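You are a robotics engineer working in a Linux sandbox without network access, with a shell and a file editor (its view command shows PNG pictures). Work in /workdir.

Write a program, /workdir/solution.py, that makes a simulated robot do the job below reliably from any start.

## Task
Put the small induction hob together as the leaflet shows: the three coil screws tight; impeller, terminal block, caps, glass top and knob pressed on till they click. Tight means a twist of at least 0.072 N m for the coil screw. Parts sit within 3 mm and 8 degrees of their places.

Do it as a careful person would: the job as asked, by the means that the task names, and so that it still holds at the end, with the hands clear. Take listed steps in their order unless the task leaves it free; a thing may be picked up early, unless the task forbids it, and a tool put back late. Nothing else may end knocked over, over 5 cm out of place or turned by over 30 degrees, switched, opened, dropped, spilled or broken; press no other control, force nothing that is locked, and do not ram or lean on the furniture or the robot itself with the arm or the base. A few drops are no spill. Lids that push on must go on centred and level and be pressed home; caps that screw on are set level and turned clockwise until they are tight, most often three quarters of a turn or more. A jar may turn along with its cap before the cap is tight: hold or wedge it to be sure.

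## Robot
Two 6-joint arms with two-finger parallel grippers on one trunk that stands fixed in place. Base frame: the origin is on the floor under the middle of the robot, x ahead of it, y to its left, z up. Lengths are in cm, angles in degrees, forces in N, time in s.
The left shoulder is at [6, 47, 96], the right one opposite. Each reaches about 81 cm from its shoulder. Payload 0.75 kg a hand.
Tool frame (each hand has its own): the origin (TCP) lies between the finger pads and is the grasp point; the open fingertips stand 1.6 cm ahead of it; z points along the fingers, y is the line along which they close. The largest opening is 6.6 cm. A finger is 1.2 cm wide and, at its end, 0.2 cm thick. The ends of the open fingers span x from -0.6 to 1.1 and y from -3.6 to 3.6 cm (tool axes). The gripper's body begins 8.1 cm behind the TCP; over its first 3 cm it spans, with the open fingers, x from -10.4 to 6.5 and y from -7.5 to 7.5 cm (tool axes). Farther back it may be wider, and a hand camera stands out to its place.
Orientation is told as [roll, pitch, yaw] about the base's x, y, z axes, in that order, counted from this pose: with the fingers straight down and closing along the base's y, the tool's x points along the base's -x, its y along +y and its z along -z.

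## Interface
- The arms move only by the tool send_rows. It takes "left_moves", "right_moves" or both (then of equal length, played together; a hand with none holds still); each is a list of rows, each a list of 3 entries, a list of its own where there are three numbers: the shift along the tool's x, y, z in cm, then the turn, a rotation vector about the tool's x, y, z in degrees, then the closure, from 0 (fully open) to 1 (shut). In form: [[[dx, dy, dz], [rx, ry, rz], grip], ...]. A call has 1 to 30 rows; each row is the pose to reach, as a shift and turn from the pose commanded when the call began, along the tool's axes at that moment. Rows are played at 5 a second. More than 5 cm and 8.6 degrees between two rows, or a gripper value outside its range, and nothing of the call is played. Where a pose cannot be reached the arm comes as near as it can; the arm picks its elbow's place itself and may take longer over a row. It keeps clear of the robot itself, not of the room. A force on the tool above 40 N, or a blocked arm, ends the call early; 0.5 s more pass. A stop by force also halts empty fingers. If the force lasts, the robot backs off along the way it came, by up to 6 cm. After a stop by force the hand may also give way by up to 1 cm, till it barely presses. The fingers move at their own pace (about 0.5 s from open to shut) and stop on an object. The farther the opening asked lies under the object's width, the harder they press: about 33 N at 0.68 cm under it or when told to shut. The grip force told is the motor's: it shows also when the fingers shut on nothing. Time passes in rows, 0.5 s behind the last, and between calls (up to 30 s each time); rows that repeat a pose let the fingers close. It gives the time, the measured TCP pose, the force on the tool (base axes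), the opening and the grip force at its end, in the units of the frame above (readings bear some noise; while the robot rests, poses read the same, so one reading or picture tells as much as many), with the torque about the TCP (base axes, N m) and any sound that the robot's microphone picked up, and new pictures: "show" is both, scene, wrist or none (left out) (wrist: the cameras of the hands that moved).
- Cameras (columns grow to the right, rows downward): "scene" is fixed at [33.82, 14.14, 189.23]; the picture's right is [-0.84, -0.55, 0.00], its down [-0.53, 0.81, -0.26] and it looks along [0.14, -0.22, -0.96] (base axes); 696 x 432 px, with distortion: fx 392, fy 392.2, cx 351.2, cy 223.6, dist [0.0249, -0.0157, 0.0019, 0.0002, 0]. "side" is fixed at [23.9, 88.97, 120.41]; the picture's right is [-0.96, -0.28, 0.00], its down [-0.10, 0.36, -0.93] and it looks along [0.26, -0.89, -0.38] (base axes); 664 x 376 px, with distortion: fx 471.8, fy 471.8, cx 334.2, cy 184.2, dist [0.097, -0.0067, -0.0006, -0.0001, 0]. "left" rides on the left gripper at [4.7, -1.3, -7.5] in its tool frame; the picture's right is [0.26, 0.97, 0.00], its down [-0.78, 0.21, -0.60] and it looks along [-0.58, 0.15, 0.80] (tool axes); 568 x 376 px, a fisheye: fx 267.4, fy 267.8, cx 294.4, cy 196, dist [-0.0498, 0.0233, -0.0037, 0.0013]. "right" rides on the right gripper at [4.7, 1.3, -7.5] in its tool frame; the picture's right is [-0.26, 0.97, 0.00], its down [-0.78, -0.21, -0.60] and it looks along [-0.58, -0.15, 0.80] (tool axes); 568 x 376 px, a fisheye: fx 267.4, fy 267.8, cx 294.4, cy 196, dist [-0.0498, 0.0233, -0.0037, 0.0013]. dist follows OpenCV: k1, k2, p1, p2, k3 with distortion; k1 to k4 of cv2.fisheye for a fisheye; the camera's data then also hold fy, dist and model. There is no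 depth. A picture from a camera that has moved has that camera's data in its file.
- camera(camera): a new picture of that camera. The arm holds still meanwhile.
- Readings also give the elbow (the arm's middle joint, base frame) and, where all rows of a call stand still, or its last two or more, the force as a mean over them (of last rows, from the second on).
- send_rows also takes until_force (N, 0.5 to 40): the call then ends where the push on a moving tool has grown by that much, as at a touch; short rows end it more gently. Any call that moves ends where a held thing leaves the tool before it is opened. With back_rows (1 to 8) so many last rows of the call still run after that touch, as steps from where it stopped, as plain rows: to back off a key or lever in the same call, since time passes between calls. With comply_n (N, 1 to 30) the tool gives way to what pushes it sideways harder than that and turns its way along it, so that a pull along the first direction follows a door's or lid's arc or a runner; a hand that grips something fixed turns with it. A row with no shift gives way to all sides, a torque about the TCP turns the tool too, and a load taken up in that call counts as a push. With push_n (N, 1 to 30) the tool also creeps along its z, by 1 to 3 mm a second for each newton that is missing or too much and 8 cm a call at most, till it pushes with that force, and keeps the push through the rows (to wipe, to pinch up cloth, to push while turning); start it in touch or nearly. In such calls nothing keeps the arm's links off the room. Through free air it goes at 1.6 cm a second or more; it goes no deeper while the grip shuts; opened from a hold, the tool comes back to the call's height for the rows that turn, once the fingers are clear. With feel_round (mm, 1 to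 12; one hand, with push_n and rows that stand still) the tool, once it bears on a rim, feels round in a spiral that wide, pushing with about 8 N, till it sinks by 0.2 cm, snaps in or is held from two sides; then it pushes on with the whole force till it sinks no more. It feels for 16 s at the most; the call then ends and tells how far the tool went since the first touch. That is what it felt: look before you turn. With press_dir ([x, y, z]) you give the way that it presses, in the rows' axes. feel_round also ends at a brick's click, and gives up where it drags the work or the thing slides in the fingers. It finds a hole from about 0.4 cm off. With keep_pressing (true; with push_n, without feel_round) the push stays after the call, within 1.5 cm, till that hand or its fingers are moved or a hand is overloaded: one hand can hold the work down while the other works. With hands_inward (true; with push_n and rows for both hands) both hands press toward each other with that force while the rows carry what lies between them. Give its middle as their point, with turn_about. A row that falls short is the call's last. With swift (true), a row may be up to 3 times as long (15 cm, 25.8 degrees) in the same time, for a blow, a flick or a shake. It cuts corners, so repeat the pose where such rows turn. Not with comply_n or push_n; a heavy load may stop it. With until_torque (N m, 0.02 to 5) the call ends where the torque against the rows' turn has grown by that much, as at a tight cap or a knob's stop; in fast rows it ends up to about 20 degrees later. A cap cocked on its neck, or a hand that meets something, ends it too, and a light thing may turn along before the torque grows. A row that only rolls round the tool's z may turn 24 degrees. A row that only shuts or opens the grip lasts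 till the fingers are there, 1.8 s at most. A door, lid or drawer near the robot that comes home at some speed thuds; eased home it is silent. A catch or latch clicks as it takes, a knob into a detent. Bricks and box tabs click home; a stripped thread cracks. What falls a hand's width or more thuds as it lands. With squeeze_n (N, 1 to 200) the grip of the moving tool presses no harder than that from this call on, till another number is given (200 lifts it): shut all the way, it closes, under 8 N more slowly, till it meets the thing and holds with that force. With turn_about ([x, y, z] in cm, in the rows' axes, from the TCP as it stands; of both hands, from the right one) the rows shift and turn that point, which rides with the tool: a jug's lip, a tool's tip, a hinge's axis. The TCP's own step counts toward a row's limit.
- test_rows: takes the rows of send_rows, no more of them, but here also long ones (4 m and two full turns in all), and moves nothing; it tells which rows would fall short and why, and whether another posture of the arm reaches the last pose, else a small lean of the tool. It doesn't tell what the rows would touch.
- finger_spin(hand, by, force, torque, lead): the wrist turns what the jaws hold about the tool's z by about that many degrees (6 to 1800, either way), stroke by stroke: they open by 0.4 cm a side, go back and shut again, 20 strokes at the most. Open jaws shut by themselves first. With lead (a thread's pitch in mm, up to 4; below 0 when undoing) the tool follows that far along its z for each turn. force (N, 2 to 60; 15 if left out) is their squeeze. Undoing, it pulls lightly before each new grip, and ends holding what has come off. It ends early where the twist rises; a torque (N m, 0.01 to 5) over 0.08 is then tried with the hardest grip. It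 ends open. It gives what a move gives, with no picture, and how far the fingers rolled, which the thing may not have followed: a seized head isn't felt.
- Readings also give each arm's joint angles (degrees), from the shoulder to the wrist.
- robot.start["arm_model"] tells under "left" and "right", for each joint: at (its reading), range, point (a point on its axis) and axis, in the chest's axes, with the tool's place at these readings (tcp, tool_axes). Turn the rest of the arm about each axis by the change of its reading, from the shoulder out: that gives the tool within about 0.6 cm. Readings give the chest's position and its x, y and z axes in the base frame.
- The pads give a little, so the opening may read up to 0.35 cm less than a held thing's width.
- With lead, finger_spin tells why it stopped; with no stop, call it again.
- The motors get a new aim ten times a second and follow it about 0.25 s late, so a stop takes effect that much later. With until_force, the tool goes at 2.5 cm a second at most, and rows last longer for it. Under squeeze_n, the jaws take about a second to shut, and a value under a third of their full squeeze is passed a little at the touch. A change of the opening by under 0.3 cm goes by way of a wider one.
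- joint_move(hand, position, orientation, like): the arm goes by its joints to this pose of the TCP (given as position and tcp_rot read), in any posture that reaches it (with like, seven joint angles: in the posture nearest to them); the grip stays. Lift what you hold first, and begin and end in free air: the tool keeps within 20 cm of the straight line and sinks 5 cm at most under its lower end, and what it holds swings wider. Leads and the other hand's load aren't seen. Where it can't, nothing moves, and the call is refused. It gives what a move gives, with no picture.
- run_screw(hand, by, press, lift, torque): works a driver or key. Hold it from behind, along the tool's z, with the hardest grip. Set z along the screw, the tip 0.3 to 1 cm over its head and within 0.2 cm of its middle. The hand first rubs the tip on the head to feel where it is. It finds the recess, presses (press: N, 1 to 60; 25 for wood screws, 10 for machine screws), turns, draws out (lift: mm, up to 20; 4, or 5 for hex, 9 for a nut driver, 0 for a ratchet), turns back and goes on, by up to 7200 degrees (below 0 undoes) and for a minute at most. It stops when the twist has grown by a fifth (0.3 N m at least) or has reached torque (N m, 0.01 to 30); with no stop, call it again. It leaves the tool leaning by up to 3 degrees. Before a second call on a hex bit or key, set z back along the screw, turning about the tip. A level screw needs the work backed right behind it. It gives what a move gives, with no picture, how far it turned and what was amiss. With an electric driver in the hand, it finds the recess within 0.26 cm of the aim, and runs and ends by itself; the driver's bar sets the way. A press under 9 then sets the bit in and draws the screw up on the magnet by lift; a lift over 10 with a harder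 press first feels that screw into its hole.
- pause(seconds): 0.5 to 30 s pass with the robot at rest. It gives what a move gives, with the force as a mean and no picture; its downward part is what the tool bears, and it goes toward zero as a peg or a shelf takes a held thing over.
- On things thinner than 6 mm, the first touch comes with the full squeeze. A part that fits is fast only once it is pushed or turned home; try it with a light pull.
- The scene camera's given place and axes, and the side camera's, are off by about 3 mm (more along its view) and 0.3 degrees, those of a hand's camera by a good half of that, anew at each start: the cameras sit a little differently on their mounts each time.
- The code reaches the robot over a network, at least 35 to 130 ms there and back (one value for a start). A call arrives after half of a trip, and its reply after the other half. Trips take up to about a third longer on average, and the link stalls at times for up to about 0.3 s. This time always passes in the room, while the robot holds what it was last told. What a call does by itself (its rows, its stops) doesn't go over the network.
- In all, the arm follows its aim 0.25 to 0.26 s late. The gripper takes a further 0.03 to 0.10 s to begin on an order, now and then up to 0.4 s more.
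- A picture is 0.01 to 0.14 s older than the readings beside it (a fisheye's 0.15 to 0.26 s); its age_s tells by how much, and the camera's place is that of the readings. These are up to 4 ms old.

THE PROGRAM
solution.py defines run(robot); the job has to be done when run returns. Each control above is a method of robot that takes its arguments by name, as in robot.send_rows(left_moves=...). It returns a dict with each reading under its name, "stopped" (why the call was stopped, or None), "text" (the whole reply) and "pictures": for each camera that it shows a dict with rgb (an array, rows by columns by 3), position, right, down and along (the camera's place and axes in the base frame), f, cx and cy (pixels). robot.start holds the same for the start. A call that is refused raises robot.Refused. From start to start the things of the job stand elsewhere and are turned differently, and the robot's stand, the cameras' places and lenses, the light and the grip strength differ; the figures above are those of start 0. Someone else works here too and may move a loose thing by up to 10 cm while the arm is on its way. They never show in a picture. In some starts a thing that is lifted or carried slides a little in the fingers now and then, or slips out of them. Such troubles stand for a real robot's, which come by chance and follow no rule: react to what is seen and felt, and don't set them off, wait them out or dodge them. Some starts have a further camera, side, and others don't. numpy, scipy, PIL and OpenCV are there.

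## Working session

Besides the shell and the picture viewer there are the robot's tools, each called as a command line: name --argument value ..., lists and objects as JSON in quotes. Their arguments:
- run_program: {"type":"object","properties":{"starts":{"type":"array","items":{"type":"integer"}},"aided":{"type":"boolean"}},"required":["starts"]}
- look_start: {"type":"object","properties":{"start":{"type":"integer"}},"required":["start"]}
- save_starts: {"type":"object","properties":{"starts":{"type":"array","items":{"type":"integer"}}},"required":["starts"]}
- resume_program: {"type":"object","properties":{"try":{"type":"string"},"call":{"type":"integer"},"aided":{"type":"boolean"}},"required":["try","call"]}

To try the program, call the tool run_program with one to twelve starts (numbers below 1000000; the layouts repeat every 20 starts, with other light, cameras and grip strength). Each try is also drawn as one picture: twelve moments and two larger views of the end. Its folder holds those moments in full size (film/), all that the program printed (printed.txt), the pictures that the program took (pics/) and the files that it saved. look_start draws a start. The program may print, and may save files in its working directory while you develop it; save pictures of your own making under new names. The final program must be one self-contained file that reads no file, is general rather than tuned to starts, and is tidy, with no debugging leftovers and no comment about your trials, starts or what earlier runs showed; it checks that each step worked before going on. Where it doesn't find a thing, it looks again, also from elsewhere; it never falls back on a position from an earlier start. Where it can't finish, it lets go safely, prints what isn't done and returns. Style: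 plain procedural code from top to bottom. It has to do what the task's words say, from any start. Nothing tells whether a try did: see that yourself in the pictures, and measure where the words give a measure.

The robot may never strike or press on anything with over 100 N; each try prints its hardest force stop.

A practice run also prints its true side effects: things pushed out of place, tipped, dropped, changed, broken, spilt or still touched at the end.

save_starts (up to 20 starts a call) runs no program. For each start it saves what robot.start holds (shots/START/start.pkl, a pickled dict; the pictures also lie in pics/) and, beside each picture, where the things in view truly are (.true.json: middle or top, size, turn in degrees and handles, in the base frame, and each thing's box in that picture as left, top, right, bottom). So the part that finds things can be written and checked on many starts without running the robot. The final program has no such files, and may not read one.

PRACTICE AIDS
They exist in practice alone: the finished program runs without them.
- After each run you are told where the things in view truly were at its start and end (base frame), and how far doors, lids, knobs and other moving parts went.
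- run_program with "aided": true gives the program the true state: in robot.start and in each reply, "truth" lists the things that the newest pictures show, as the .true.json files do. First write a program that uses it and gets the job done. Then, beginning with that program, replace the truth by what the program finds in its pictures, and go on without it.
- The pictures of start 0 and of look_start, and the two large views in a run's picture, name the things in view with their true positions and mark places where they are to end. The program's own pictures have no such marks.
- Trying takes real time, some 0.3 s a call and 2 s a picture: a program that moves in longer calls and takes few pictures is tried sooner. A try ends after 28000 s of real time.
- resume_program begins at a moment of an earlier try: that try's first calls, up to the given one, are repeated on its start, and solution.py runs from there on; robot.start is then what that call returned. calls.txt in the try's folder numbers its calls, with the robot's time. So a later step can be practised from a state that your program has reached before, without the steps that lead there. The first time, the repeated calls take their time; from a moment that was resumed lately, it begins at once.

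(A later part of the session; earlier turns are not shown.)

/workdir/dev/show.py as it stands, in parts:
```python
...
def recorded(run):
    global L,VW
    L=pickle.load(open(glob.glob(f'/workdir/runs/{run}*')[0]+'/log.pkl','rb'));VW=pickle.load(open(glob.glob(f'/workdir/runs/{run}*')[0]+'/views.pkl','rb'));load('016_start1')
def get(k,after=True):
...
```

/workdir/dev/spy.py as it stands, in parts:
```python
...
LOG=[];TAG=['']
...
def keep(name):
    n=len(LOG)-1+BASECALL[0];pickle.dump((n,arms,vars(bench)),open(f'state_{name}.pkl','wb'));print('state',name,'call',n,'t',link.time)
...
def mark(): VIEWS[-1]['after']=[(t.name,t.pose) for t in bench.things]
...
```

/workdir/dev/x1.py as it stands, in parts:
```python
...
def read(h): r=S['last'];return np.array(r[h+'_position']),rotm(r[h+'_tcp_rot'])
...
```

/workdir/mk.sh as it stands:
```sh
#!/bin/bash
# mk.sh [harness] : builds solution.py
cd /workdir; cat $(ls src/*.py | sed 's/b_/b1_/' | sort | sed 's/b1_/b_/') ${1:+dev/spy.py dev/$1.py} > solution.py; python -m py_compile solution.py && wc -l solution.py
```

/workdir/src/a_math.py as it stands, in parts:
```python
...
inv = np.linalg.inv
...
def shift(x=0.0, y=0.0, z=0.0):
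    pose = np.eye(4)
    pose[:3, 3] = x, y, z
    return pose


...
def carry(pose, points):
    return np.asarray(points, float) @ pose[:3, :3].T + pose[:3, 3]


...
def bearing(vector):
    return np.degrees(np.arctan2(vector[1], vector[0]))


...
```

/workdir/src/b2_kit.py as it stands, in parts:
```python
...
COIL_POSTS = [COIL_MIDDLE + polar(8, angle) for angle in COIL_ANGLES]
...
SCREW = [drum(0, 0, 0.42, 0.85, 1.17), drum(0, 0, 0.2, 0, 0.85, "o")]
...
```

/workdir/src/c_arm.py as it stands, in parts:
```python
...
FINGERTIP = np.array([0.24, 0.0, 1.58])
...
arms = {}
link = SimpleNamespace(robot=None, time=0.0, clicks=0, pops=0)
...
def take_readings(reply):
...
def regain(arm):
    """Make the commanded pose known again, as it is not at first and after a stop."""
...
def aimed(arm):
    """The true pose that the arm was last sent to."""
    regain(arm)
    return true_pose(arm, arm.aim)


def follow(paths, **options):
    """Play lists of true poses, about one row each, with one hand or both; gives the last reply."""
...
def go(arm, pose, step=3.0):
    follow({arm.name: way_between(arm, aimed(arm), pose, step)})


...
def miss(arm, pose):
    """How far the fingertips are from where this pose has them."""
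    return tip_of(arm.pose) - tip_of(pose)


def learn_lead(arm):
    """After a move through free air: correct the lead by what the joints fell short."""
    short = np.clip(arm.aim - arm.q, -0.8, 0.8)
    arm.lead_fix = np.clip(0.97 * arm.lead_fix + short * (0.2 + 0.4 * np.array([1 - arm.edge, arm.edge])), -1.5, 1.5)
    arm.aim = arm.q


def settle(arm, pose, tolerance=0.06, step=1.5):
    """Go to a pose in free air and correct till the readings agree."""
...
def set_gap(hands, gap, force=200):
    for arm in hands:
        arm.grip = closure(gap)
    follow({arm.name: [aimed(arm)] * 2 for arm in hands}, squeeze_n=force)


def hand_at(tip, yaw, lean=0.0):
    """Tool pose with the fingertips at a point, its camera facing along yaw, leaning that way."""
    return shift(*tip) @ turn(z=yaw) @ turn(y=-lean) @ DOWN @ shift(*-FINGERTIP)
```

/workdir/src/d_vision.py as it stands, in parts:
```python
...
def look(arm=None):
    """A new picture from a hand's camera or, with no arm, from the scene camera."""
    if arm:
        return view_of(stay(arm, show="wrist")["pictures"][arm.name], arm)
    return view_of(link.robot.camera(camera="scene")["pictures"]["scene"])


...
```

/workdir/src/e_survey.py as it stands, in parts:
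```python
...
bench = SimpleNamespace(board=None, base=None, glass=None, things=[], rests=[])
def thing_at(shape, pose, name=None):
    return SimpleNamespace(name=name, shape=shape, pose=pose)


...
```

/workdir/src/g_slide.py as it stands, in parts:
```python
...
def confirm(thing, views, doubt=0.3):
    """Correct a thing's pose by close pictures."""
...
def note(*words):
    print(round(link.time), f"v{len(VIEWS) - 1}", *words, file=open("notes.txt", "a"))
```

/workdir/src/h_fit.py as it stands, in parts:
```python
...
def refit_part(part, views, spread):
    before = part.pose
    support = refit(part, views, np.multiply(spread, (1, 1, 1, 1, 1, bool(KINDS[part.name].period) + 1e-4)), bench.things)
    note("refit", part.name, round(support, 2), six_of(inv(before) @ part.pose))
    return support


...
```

View /tmp/a.png

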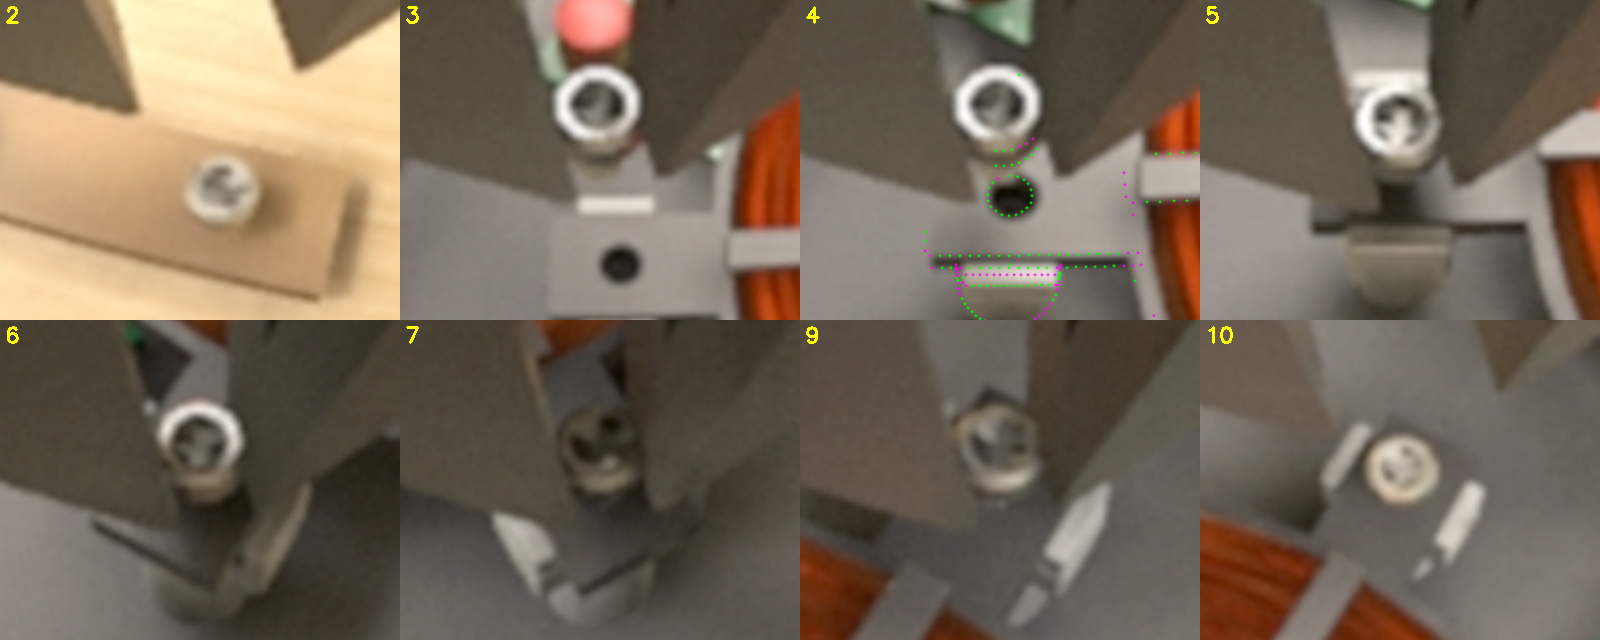

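```bash
cd /workdir && cat > dev/x5.py <<'E'
RESUME='/workdir/runs/028_start18/state_out.pkl'
def main():
    a=arms['right'];b=bench.base;post=COIL_POSTS[1]
    head=bearing(carry(b.pose,(*post,0))-a.shoulder)
    scr=thing_at(SCREW,b.pose@shift(*post,3.55),'screw');bench.things=[t for t in bench.things if not(t.name=='screw' and t.pose[2,3]>77)]+[scr]
    for st in range(8):
        P=lambda z,r: hand_at(carry(b.pose,(*post,4+z)),head+r)
        go(a,P(1.5,150));v=look(a);confirm(b,[v],.1);scr.pose=b.pose@shift(*post,(inv(b.pose)@scr.pose)[2,3]);refit_part(scr,[v],(.02,.02,.2,.01,.01,.01));mark()
        note('screw z',(inv(b.pose)@scr.pose)[2,3].round(2))
        settle(a,P(.9,150),.1);go(a,P(.3,150),.3);learn_lead(a);go(a,P(.1,150),.3);note('down',miss(a,P(0,0)),a.force)
        set_gap([a],0)
        for r in range(100,-151,-50):
            follow({'right':[P(.1,u) for u in np.linspace(r+50,r,8)[1:]]})
            note('turn',r,miss(a,P(0,0)),a.force,LOG[-1]['right_wrist_torque'][2],a.gap,round((a.aim-a.q)[5],2))
        set_gap([a],1.4);go(a,P(1.5,-150),1)
    look(a);keep('tight')
E
./mk.sh x5
```

```text
1559 solution.py
```

resume_program --try "028_start18" --call 645 --aided true

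```text
start 18: the program ran to its end; ended at 1233 s after 137 calls; force stops 0; side effects: none; picture: runs/029_start18/film.png
truly, at the start (base frame, cm): cooling fan frame middle [69.8, -41.5, 76.0], turned -90.0 degrees; green power module middle [49.8, -23.5, 77.1], turned -90.0 degrees; key and display strip middle [39.8, -1.5, 78.1], turned -90.0 degrees; touch key spring middle [52.8, -34.5, 76.0], turned -90.0 degrees; touch key spring middle [52.8, -39.0, 76.0], turned -90.0 degrees; air baffle middle [46.8, -41.5, 76.3], turned -90.0 degrees; induction coil middle [65.4, -25.5, 76.8], turned -90.0 degrees; sensor holder middle [52.8, -43.5, 75.9], turned -90.0 degrees; heat sensor middle [40.8, -32.5, 76.0], turned -90.0 degrees; fan impeller middle [60.3, -41.5, 75.9], turned -90.0 degrees; red retaining cap middle [39.8, 15.0, 75.8], turned -90.0 degrees; red retaining cap middle [39.8, 19.4, 75.8], turned -90.0 degrees; red retaining cap middle [39.8, 23.8, 75.8], turned -90.0 degrees; red retaining cap middle [39.8, 28.2, 75.8], turned -90.0 degrees; mains terminal block middle [46.8, -34.0, 76.0], turned -90.0 degrees; coil screw middle [40.8, -17.5, 75.8], turned -90.0 degrees
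truly, at the end (base frame, cm): cooling fan frame middle [61.8, 5.0, 77.2], turned 1.0 degrees; green power module middle [50.6, 0.8, 77.6], turned 1.0 degrees; key and display strip middle [54.5, -16.1, 81.1], turned 1.0 degrees; touch key spring middle [49.1, -16.2, 80.2], turned -59.0 degrees; touch key spring middle [51.6, -16.2, 80.2], turned -77.0 degrees; air baffle middle [61.8, -1.8, 77.5], turned 0.0 degrees; induction coil middle [54.3, -0.8, 79.4], turned 1.0 degrees; sensor holder middle [52.8, -43.5, 75.9], turned -90.0 degrees; heat sensor middle [40.8, -32.5, 76.0], turned -90.0 degrees; fan impeller middle [61.8, 5.0, 77.9], turned 136.0 degrees; red retaining cap middle [62.2, -16.0, 80.1], turned -34.0 degrees; red retaining cap middle [44.9, -2.1, 77.5], turned -45.0 degrees; red retaining cap middle [46.8, -16.3, 80.1], turned -5.0 degrees; mains terminal block middle [47.2, 7.8, 77.3], turned 1.0 degrees; coil screw middle [47.5, -5.9, 78.9], turned -180.0 degrees; glass hob top middle [59.0, 36.4, 76.5], turned -89.0 degrees
state tight call 782 t 1233.4
```

```bash
cd /workdir; grep -v "slide\|refit" runs/029_start18/notes.txt | cut -d' ' -f1,3-
```

```text
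988 confirm base 0.7 [-0.07  0.09 -0.04 -0.02  0.16  0.4 ]
988 screw z 3.51
992 down [0.03 0.06 0.06] [-7.8 -8.6  1.5]
996 turn 100 [ 0.08 -0.06  0.05] [-7.8 -8.1  1.6] 0.06 0.78 0.21
997 turn 50 [ 0.01 -0.03  0.04] [-10.6 -10.2   1.8] 0.02 0.78 0.01
999 turn 0 [-0.02 -0.01  0.02] [1.6 1.8 8.5] 0.05 0.78 0.33
1001 turn -50 [-0.06 -0.01  0.04] [11.9 12.  -4.2] 0.03 0.78 0.25
1003 turn -100 [-0.04  0.03  0.04] [ 3.2  2.5 -6.2] 0.01 0.78 0.04
1005 turn -150 [-0.01  0.04  0.04] [11.2 11.1 -3.2] 0.02 0.78 0.32
1018 confirm base 0.7 [ 0.02 -0.01 -0.07  0.    0.14 -0.01]
1018 screw z 3.51
1024 down [0.13 0.01 0.07] [-7.2 -7.1  1.1]
1027 turn 100 [ 0.12 -0.09  0.06] [1.9 1.8 5.3] -0.01 0.78 0.24
1029 turn 50 [ 0.01 -0.16  0.07] [-11.6 -10.8   1.2] 0.04 0.78 0.16
1031 turn 0 [-0.07 -0.12  0.06] [1.5 3.  9.1] 0.02 0.78 0.18
1033 turn -50 [-0.15 -0.    0.09] [ 8.2  8.6 -1.7] 0.07 0.78 0.57
1035 turn -100 [-0.09  0.09  0.08] [10.8 11.4 -3.7] 0.02 0.78 0.32
1037 turn -150 [0.03 0.11 0.09] [12.7 10.3 -3.8] 0.04 0.78 0.13
1050 confirm base 0.71 [ 0.01 -0.02 -0.08 -0.    0.18  0.01]
1050 screw z 3.46
1055 down [0.15 0.06 0.48] [10.3 10.2 -1.6]
1058 turn 100 [ 0.15 -0.13  0.43] [-10.  -11.3   3.6] 0.02 0.78 -0.0
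1060 turn 50 [ 0.02 -0.19  0.36] [-3.8 -3.6  7.5] -0.01 0.78 0.07
1062 turn 0 [-0.12 -0.11  0.34] [-5.4 -5.3  7.9] 0.03 0.78 0.33
1064 turn -50 [-0.14  0.04  0.33] [6.3 7.2 1.2] 0.03 0.78 0.36
1066 turn -100 [-0.09  0.12  0.32] [7.7 7.7 0.6] 0.06 0.78 0.27
1068 turn -150 [0.03 0.12 0.32] [ 9.7 10.   0.1] 0.02 0.78 0.39
1081 confirm base 0.7 [ 0.03 -0.   -0.06  0.03  0.14 -0.03]
1081 screw z 3.37
1090 down [-0.09 -0.08  0.06] [-7.7 -7.6  1.8]
1093 turn 100 [-0.08 -0.01  0.05] [-6.2 -7.1  1. ] 0.03 0.78 0.28
1095 turn 50 [-0.04  0.02  0.05] [-5.  -5.1 -2.1] 0.04 0.78 0.08
1097 turn 0 [ 0.05 -0.01  0.01] [4.1 5.3 5.9] 0.02 0.78 0.42
1099 turn -50 [ 0.04 -0.05  0.02] [ 7.1  7.8 -6.5] 0.02 0.78 0.3
1101 turn -100 [-0.03 -0.19  0.02] [ 8.8  7.6 -5.4] -0.01 0.78 0.3
1103 turn -150 [-0.07 -0.18 -0.01] [10.2  8.2 -4. ] 0.05 0.78 0.47
1116 confirm base 0.71 [-0.08  0.04 -0.07  0.    0.13  0.22]
1116 screw z 3.31
1121 down [0.03 0.01 0.07] [ 0.6 -0.7  4.3]
1124 turn 100 [ 0.03 -0.04  0.06] [-8.2 -8.1  0.6] 0.03 0.78 0.1
1126 turn 50 [-0.03 -0.06  0.07] [-9.5 -8.5  0.7] 0.03 0.78 0.34
1128 turn 0 [-0.02 -0.02  0.06] [-6.4 -5.5  4.6] 0.01 0.78 0.14
1130 turn -50 [-0.01 -0.04  0.04] [ 8.3  7.6 -1.1] 0.06 0.78 0.4
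1132 turn -100 [-0.05  0.01  0.07] [ 6.1  6.5 -2.1] -0.02 0.78 0.25
1134 turn -150 [-0.02 -0.01  0.09] [ 5.9  5.2 -1.7] 0.0 0.78 0.33
1147 confirm base 0.7 [ 0.04  0.   -0.08  0.02  0.09  0.06]
1147 screw z 3.25
1152 down [-0.03 -0.02  0.26] [ 3.2  3.3 -1.6]
1155 turn 100 [ 0.03 -0.03  0.2 ] [ 0.4 -1.1  5. ] 0.03 0.75 0.25
1157 turn 50 [-0.01 -0.08  0.2 ] [-1.8 -0.8  2.7] 0.02 0.75 0.1
1159 turn 0 [-0.07 -0.03  0.19] [-4.5 -3.2  1.3] 0.03 0.75 0.07
1161 turn -50 [-0.07  0.01  0.19] [1.8 2.7 0.8] 0.0 0.75 0.06
1163 turn -100 [-0.06  0.06  0.17] [8.9 8.8 0.3] 0.01 0.75 0.25
1165 turn -150 [-0.02  0.08  0.21] [ 5.8  4.8 -0.2] 0.05 0.72 0.46
1178 confirm base 0.7 [ 0.    0.   -0.07 -0.    0.14 -0.12]
1178 screw z 3.14
1182 down [0.04 0.09 0.14] [-5.7 -5.9  1.4]
1186 turn 100 [ 0.12 -0.11  0.1 ] [4.7 3.3 8.9] 0.09 0.72 0.65
1188 turn 50 [-0.02  0.08  0.08] [-8.6 -8.5  1.4] 0.09 0.78 0.34
1190 turn 0 [0.09 0.1  0.09] [0.4 0.1 4.1] 0.03 0.75 0.27
1192 turn -50 [ 0.1  -0.06  0.09] [11.3 11.4 -1.5] 0.04 0.75 0.65
1193 turn -100 [-0.02 -0.06  0.11] [ 7.2  7.4 -2.7] 0.07 0.75 0.09
1195 turn -150 [-0.    0.1   0.09] [10.   9.8 -1.3] 0.01 0.75 0.18
1208 confirm base 0.69 [-0.05  0.09 -0.22 -0.02  0.15  0.06]
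1208 screw z 3.21
1217 down [-0.02  0.04  0.25] [ 7.5  7.4 -1.9]
1220 turn 100 [0.04 0.04 0.23] [3.6 2.9 5.9] 0.08 0.72 0.51
1222 turn 50 [0.05 0.12 0.22] [ 3.4  3.8 10.4] 0.02 0.78 0.18
1224 turn 0 [0.12 0.09 0.22] [-7.7 -8.1  2.2] 0.1 0.75 0.7
1226 turn -50 [ 0.02 -0.01  0.34] [-3.7 -3.2 -1.2] 0.05 0.75 0.7
1228 turn -100 [ 0.05 -0.03  0.23] [10.3  9.9 -0.5] 0.04 0.75 0.15
1230 turn -150 [ 0.02 -0.03  0.23] [6.5 6.8 0.4] 0.04 0.75 0.58
```

```bash
cd /workdir && cat > /tmp/t8.py <<'E'
exec(open('/workdir/dev/show.py').read())
for r in('028','029'):
  recorded(r)
  for d in VW:
    T=L[d['i']].get('truth');T=T if isinstance(T,list) else list(T.values())[0]
    s=[t for t in T if 'screw' in str(t) ]
    print(d['t'],[ {k:v for k,v in t.items() if k in('middle','turn','top','turn_deg')} for t in s if (t.get('middle') or t.get('top'))[2]>77],L[d['i']]['right_gripper_force'])
print(s);print([l['right_gripper_force'] for l in L[-14:]]);print(L[-5]['text'])
E
python /tmp/t8.py
```

```text
901.5 [] 0.0Traceback (most recent call last):
  File "/tmp/t8.py", line 7, in <module>
    print(d['t'],[ {k:v for k,v in t.items() if k in('middle','turn','top','turn_deg')} for t in s if (t.get('middle') or t.get('top'))[2]>77],L[d['i']]['right_gripper_force'])
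                                                                                                      ~~~~~~~~~~~~~~~~~~~~~~~~~~~~~~~~~^^^
TypeError: 'NoneType' object is not subscriptable
```

```bash
cd /workdir && cat > /tmp/t8.py <<'E'
exec(open('/workdir/dev/show.py').read())
recorded('029')
T=L[VW[-1]['i']]['truth'];print(type(T),str(T)[:300]);T=T if isinstance(T,list) else list(T.values())[0]
print([t for t in T if 'screw' in str(t)]);print([l['right_gripper_force'] for l in L[-14:]]);print(L[-5]['text'])
E
python /tmp/t8.py
```

```text
<class 'list'> [{'name': 'cooling fan frame', 'centre': [61.8, 5.0, 77.2], 'size': [7.0, 7.0, 1.7], 'yaw': 1.0, 'tilt': 0, 'foot_top_z': [76.4, 78.1]}, {'name': 'green power module', 'centre': [50.6, 0.8, 77.6], 'size': [13.0, 7.2, 1.9], 'yaw': 1.0, 'tilt': 0, 'foot_top_z': [76.7, 78.6]}, {'name': 'key and display
[{'name': 'coil screw', 'centre': [47.5, -5.9, 78.9], 'size': [0.9, 0.9, 1.3], 'yaw': -180.0, 'tilt': 0, 'foot_top_z': [78.3, 79.6]}]
[0.0, 0.1, 0.0, 0.1, 32.9, 33.4, 33.2, 33.0, 32.9, 32.7, 33.0, 0.1, 0.1, 0.2]
time: 1227.9
left_position: [33.46, 47.29, 99.85]
left_tcp_rot: [1.4, -2.9, -2.3]
left_ft_force: [-0.1, 0.0, 0.0]
left_wrist_torque: [0.0, 0.0, 0.0]
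left_finger_gap: 1.77
left_gripper_force: 0.0
left_joint angles: [0.3, -16.5, 0.0, 119.4, -1.3, 74.2, -1.6]
left_elbow: [3.22, 47.0, 126.5]
right_position: [47.61, -6.29, 80.97]
right_tcp_rot: [-0.4, 0.7, -58.5]
right_ft_force: [10.3, 9.9, -0.5]
right_wrist_torque: [-0.1, 0.14, 0.04]
right_finger_gap: 0.75
right_gripper_force: 32.7
right_joint angles: [44.1, 59.0, 0.0, 41.3, 0.8, 79.9, 102.4]
right_elbow: [26.7, -26.99, 106.3]
right joints allow a turn about the tool's z of: [70.0, -270.0]
chest position: [-0.01, -0.01, 96.0]
chest axes: [[1.0, 0.0, 0.0], [0.0, 1.0, 0.0], [0.0, 0.0, 1.0]]
```

```bash
cd /workdir && cat > dev/screws.py <<'E'
exec(open('/workdir/dev/show.py').read())
for r in sys.argv[1:]:
  recorded(r)
  for d in VW:
    T=L[d['i']].get('truth') or []
    s=[(t['yaw'],t['foot_top_z'],t['tilt']) for t in T if t['name']=='coil screw' and t['centre'][2]>77]
    if s: print(d['t'],*s)
E
python dev/screws.py 028 029; python - <<'E'
exec(open('/workdir/dev/show.py').read())
S={}
for r in ('021','023','027','028','029'):
  recorded(r)
  for l in L:
    for t in l.get('truth') or []: S[t['name']]=t
for t in S.values(): print(t)
E
```

```text
952.2 (20.0, [78.7, 80.0], 0)
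957.9 (-41.0, [78.7, 80.0], 0)
967.6 (-160.0, [78.7, 80.0], 0)
972.4 (139.0, [78.7, 80.0], 0)
976.9 (139.0, [78.7, 80.0], 0)
987.5 (139.0, [78.7, 80.0], 0)
1018.2 (-149.0, [78.6, 79.9], 0)
1050.4 (-85.0, [78.6, 79.9], 0)
1081.4 (-12.0, [78.5, 79.8], 0)
1115.9 (51.0, [78.4, 79.7], 0)
1147.3 (118.0, [78.4, 79.7], 0)
1178.3 (-160.0, [78.3, 79.6], 0)
1208.5 (-178.0, [78.3, 79.6], 0)
1233.4 (-180.0, [78.3, 79.6], 0)
{'name': 'cooling fan frame', 'centre': [61.8, 5.0, 77.2], 'size': [7.0, 7.0, 1.7], 'yaw': 1.0, 'tilt': 0, 'foot_top_z': [76.4, 78.1]}
{'name': 'green power module', 'centre': [50.6, 0.8, 77.6], 'size': [13.0, 7.2, 1.9], 'yaw': 1.0, 'tilt': 0, 'foot_top_z': [76.7, 78.6]}
{'name': 'key and display strip', 'centre': [54.5, -16.1, 81.1], 'size': [17.0, 3.2, 3.8], 'yaw': 1.0, 'tilt': 0, 'foot_top_z': [79.2, 83.0]}
{'name': 'touch key spring', 'centre': [51.6, -16.2, 80.2], 'size': [1.2, 1.2, 1.7], 'yaw': -77.0, 'tilt': 0, 'foot_top_z': [79.4, 81.1]}
{'name': 'air baffle', 'centre': [61.8, -1.8, 77.5], 'size': [6.0, 0.3, 2.3], 'yaw': 0.0, 'tilt': 0, 'foot_top_z': [76.4, 78.7]}
{'name': 'induction coil', 'centre': [54.3, -0.8, 79.4], 'size': [16.1, 15.7, 1.2], 'yaw': 1.0, 'tilt': 0, 'foot_top_z': [78.8, 80.0]}
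{'name': 'sensor holder', 'centre': [52.8, -43.5, 75.9], 'size': [1.6, 1.6, 1.5], 'yaw': -90.0, 'tilt': 0, 'foot_top_z': [75.2, 76.7]}
{'name': 'heat sensor', 'centre': [40.8, -32.5, 76.0], 'size': [1.6, 1.6, 1.4], 'yaw': -90.0, 'tilt': 0, 'foot_top_z': [75.3, 76.7]}
{'name': 'fan impeller', 'centre': [61.8, 5.0, 77.9], 'size': [5.5, 5.7, 1.4], 'yaw': 136.0, 'tilt': 0, 'foot_top_z': [77.2, 78.6]}
{'name': 'red retaining cap', 'centre': [46.8, -16.3, 80.1], 'size': [1.2, 1.2, 1.2], 'yaw': -5.0, 'tilt': 0, 'foot_top_z': [79.5, 80.7]}
{'name': 'mains terminal block', 'centre': [47.2, 7.8, 77.3], 'size': [3.6, 1.6, 1.7], 'yaw': 1.0, 'tilt': 0, 'foot_top_z': [76.4, 78.1]}
{'name': 'glass hob top', 'centre': [59.0, 36.4, 76.5], 'size': [27.2, 29.0, 2.6], 'yaw': -89.0, 'tilt': 0, 'foot_top_z': [75.2, 77.8]}
{'name': 'coil screw', 'centre': [47.5, -5.9, 78.9], 'size': [0.9, 0.9, 1.3], 'yaw': -180.0, 'tilt': 0, 'foot_top_z': [78.3, 79.6]}
{'name': 'power knob', 'centre': [40.8, -39.0, 76.0], 'size': [3.0, 3.0, 1.6], 'yaw': -90.0, 'tilt': 0, 'foot_top_z': [75.2, 76.8]}
{'name': 'hob bottom shell', 'centre': [53.9, -1.7, 77.7], 'size': [24.0, 29.0, 5.0], 'yaw': 0.0, 'tilt': 0, 'foot_top_z': [75.2, 80.2]}
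```

```bash
cd /workdir && cat > dev/x5.py <<'E'
RESUME='/workdir/runs/029_start18/state_tight.pkl'
def main():
    a=arms['right'];b=bench.base;post=COIL_POSTS[1];R=link.robot
    head=bearing(carry(b.pose,(*post,0))-a.shoulder)
    P=lambda z,r: hand_at(carry(b.pose,(*post,4+z)),head+r)@shift(FINGERTIP[0])
    def down(r):
        go(a,P(1.5,r));v=look(a);confirm(b,[v],.1)
        settle(a,P(.8,r),.07)
        for z in (.4,.2,.05,-.1,-.2):
            go(a,P(z,r),.3);note('down',z,miss(a,P(0,r)),a.force)
            if miss(a,P(0,r))[2]<.06: break
    down(100);set_gap([a],0)
    for th in (.05,.07,.09,.11,.14,.18,.24):
        r=R.send_rows(right_moves=[[[0,0,0],[0,0,3*(i+1)],1] for i in range(12)],until_torque=th,show='wrist');take_readings(r)
        note(th,r['stopped'] and r['stopped'][:80],round(a.q[5],1),(a.pose-P(0,0))[:3,3],a.force,r['right_wrist_torque'][2],a.gap,[t['yaw'] for t in r['truth'] if t['name']=='coil screw' and t['centre'][2]>77])
    a.command=None;regain(a);set_gap([a],1.4);go(a,shift(z=1.5)@aimed(a),1)
    down(90);r=R.finger_spin(hand='right',by=180,force=40,torque=.12,lead=.7);take_readings(r);note((a.pose-P(0,0))[:3,3],a.force,a.q)
    a.command=None;go(a,shift(z=1.5)@aimed(a),1);look(a)
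E
./mk.sh x5
```

```text
1561 solution.py
```

resume_program --try "029_start18" --call 782 --aided true

```text
start 18: the program ran to its end; ended at 1299 s after 34 calls; force stops 0; side effects: none; picture: runs/030_start18/film.png
truly, at the start (base frame, cm): cooling fan frame middle [69.8, -41.5, 76.0], turned -90.0 degrees; green power module middle [49.8, -23.5, 77.1], turned -90.0 degrees; key and display strip middle [39.8, -1.5, 78.1], turned -90.0 degrees; touch key spring middle [52.8, -34.5, 76.0], turned -90.0 degrees; touch key spring middle [52.8, -39.0, 76.0], turned -90.0 degrees; air baffle middle [46.8, -41.5, 76.3], turned -90.0 degrees; induction coil middle [65.4, -25.5, 76.8], turned -90.0 degrees; sensor holder middle [52.8, -43.5, 75.9], turned -90.0 degrees; heat sensor middle [40.8, -32.5, 76.0], turned -90.0 degrees; fan impeller middle [60.3, -41.5, 75.9], turned -90.0 degrees; red retaining cap middle [39.8, 15.0, 75.8], turned -90.0 degrees; red retaining cap middle [39.8, 19.4, 75.8], turned -90.0 degrees; red retaining cap middle [39.8, 23.8, 75.8], turned -90.0 degrees; red retaining cap middle [39.8, 28.2, 75.8], turned -90.0 degrees; mains terminal block middle [46.8, -34.0, 76.0], turned -90.0 degrees; coil screw middle [40.8, -17.5, 75.8], turned -90.0 degrees
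truly, at the end (base frame, cm): cooling fan frame middle [61.5, 4.9, 77.2], turned 1.0 degrees; green power module middle [50.3, 0.7, 77.6], turned 1.0 degrees; key and display strip middle [54.5, -16.2, 81.1], turned 1.0 degrees; touch key spring middle [49.0, -16.3, 80.2], turned -59.0 degrees; touch key spring middle [51.6, -16.3, 80.2], turned -76.0 degrees; air baffle middle [61.7, -1.8, 77.5], turned 1.0 degrees; induction coil middle [54.2, -0.9, 79.4], turned 1.0 degrees; sensor holder middle [52.8, -43.5, 75.9], turned -90.0 degrees; heat sensor middle [40.8, -32.5, 76.0], turned -90.0 degrees; fan impeller middle [61.5, 4.9, 77.9], turned 136.0 degrees; red retaining cap middle [62.1, -16.2, 80.1], turned -33.0 degrees; red retaining cap middle [44.7, -2.2, 77.5], turned -45.0 degrees; red retaining cap middle [46.8, -16.4, 80.1], turned -5.0 degrees; mains terminal block middle [47.0, 7.6, 77.3], turned 1.0 degrees; coil screw middle [40.8, -17.5, 75.8], turned -90.0 degrees; coil screw middle [47.3, -6.1, 78.9], turned 179.0 degrees
  [13] stopped in row 3 (right hand): the torque grew by the amount asked; the commanded pose is now the measured one
  [14] stopped in row 3 (right hand): the torque grew by the amount asked; the commanded pose is now the measured one
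  [15] stopped in row 3 (right hand): the torque grew by the amount asked; the commanded pose is now the measured one
  [16] stopped in row 12 (right hand): the torque grew by the amount asked; the commanded pose is now the measured one
  [31] fingers rolled: 180.0 | strokes: 2
```

```bash
cd /workdir; grep -v "slide\|refit" runs/030_start18/notes.txt | cut -d' ' -f1,3-; python dev/screws.py 030
```

```text
1242 confirm base 0.75 [-0.01 -0.01 -0.01 -0.03 -0.03 -0.01]
1248 down 0.4 [ 0.   -0.03  0.26] [-1.6 -2.6  1.3]
1249 down 0.2 [0.04 0.   0.25] [-1.3 -2.5  2.1]
1250 down 0.05 [0.07 0.05 0.22] [-0.8 -2.1  2. ]
1252 down -0.1 [0.04 0.03 0.04] [-0.8 -1.   5. ]
1254 0.05 stopped in row 3 (right hand): the torque grew by the amount asked; the commande -96.4 [0.04 0.03 0.04] [-2.8 -2.6  1.7] -0.01 0.72 [-180.0]
1255 0.07 stopped in row 3 (right hand): the torque grew by the amount asked; the commande -96.1 [0.04 0.03 0.04] [-3.6 -1.9 -0.1] -0.02 0.72 [-180.0]
1256 0.09 stopped in row 3 (right hand): the torque grew by the amount asked; the commande -94.7 [0.03 0.03 0.04] [-2.4 -2.8  0.9] -0.06 0.72 [-180.0]
1260 0.11 stopped in row 12 (right hand): the torque grew by the amount asked; the command -63.6 [-0.04  0.08  0.02] [-0.6 -0.9 -1.3] -0.05 0.72 [180.0]
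1264 0.14 None -28.3 [-0.01  0.09  0.02] [-3.6 -4.3 -2.7] 0.03 0.75 [179.0]
1268 0.18 None 7.8 [0.04 0.01 0.04] [-7.5 -7.2 -4.6] -0.01 0.75 [178.0]
1271 0.24 None 43.2 [ 0.18 -0.05  0.01] [7.4 5.6 5. ] 0.09 0.75 [178.0]
1279 confirm base 0.74 [-0.09  0.11 -0.01 -0.12 -0.02  0.23]
1283 down 0.4 [-0.08 -0.07  0.29] [-5.8 -5.1  0.9]
1284 down 0.2 [-0.02 -0.08  0.19] [0.7 0.6 2. ]
1285 down 0.05 [-0.02 -0.06  0.08] [-1.  -1.4  1.4]
1286 down -0.1 [ 0.03 -0.01  0.05] [0.9 1.4 1.7]
1296 [-0.18  0.03  0.07] [-4.94 -4.73 -0.42] [44.37 59.29 40.77  1.17 81.08 92.76]
1242.5 (-180.0, [78.3, 79.6], 0)
1279.3 (178.0, [78.3, 79.6], 0)
1298.7 (179.0, [78.3, 79.6], 0)
```

```bash
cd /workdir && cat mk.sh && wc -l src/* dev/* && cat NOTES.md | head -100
```

```text
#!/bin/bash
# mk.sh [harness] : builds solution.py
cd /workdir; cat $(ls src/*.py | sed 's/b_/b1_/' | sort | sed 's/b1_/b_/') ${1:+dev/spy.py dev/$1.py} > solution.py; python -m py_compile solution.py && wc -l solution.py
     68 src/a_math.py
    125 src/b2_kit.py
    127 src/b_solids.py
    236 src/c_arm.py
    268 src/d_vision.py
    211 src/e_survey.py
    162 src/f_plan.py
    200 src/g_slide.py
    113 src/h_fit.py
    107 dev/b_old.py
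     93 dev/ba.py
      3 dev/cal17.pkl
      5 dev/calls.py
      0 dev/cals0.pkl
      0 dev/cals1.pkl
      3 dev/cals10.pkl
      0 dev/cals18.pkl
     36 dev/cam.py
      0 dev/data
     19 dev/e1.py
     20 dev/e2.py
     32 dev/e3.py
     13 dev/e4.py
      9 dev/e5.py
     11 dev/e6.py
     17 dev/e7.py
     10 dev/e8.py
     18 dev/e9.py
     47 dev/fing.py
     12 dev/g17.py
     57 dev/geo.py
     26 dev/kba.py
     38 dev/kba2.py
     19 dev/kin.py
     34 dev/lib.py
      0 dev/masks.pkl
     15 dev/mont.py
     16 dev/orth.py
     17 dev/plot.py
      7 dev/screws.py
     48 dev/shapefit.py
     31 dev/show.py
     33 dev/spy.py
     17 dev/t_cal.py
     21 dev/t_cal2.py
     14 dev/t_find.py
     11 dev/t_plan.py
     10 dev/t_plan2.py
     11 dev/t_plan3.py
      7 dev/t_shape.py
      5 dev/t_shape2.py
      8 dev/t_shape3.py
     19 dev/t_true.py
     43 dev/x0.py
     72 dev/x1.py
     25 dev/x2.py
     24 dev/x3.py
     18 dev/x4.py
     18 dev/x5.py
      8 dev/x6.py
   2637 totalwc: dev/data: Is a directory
```

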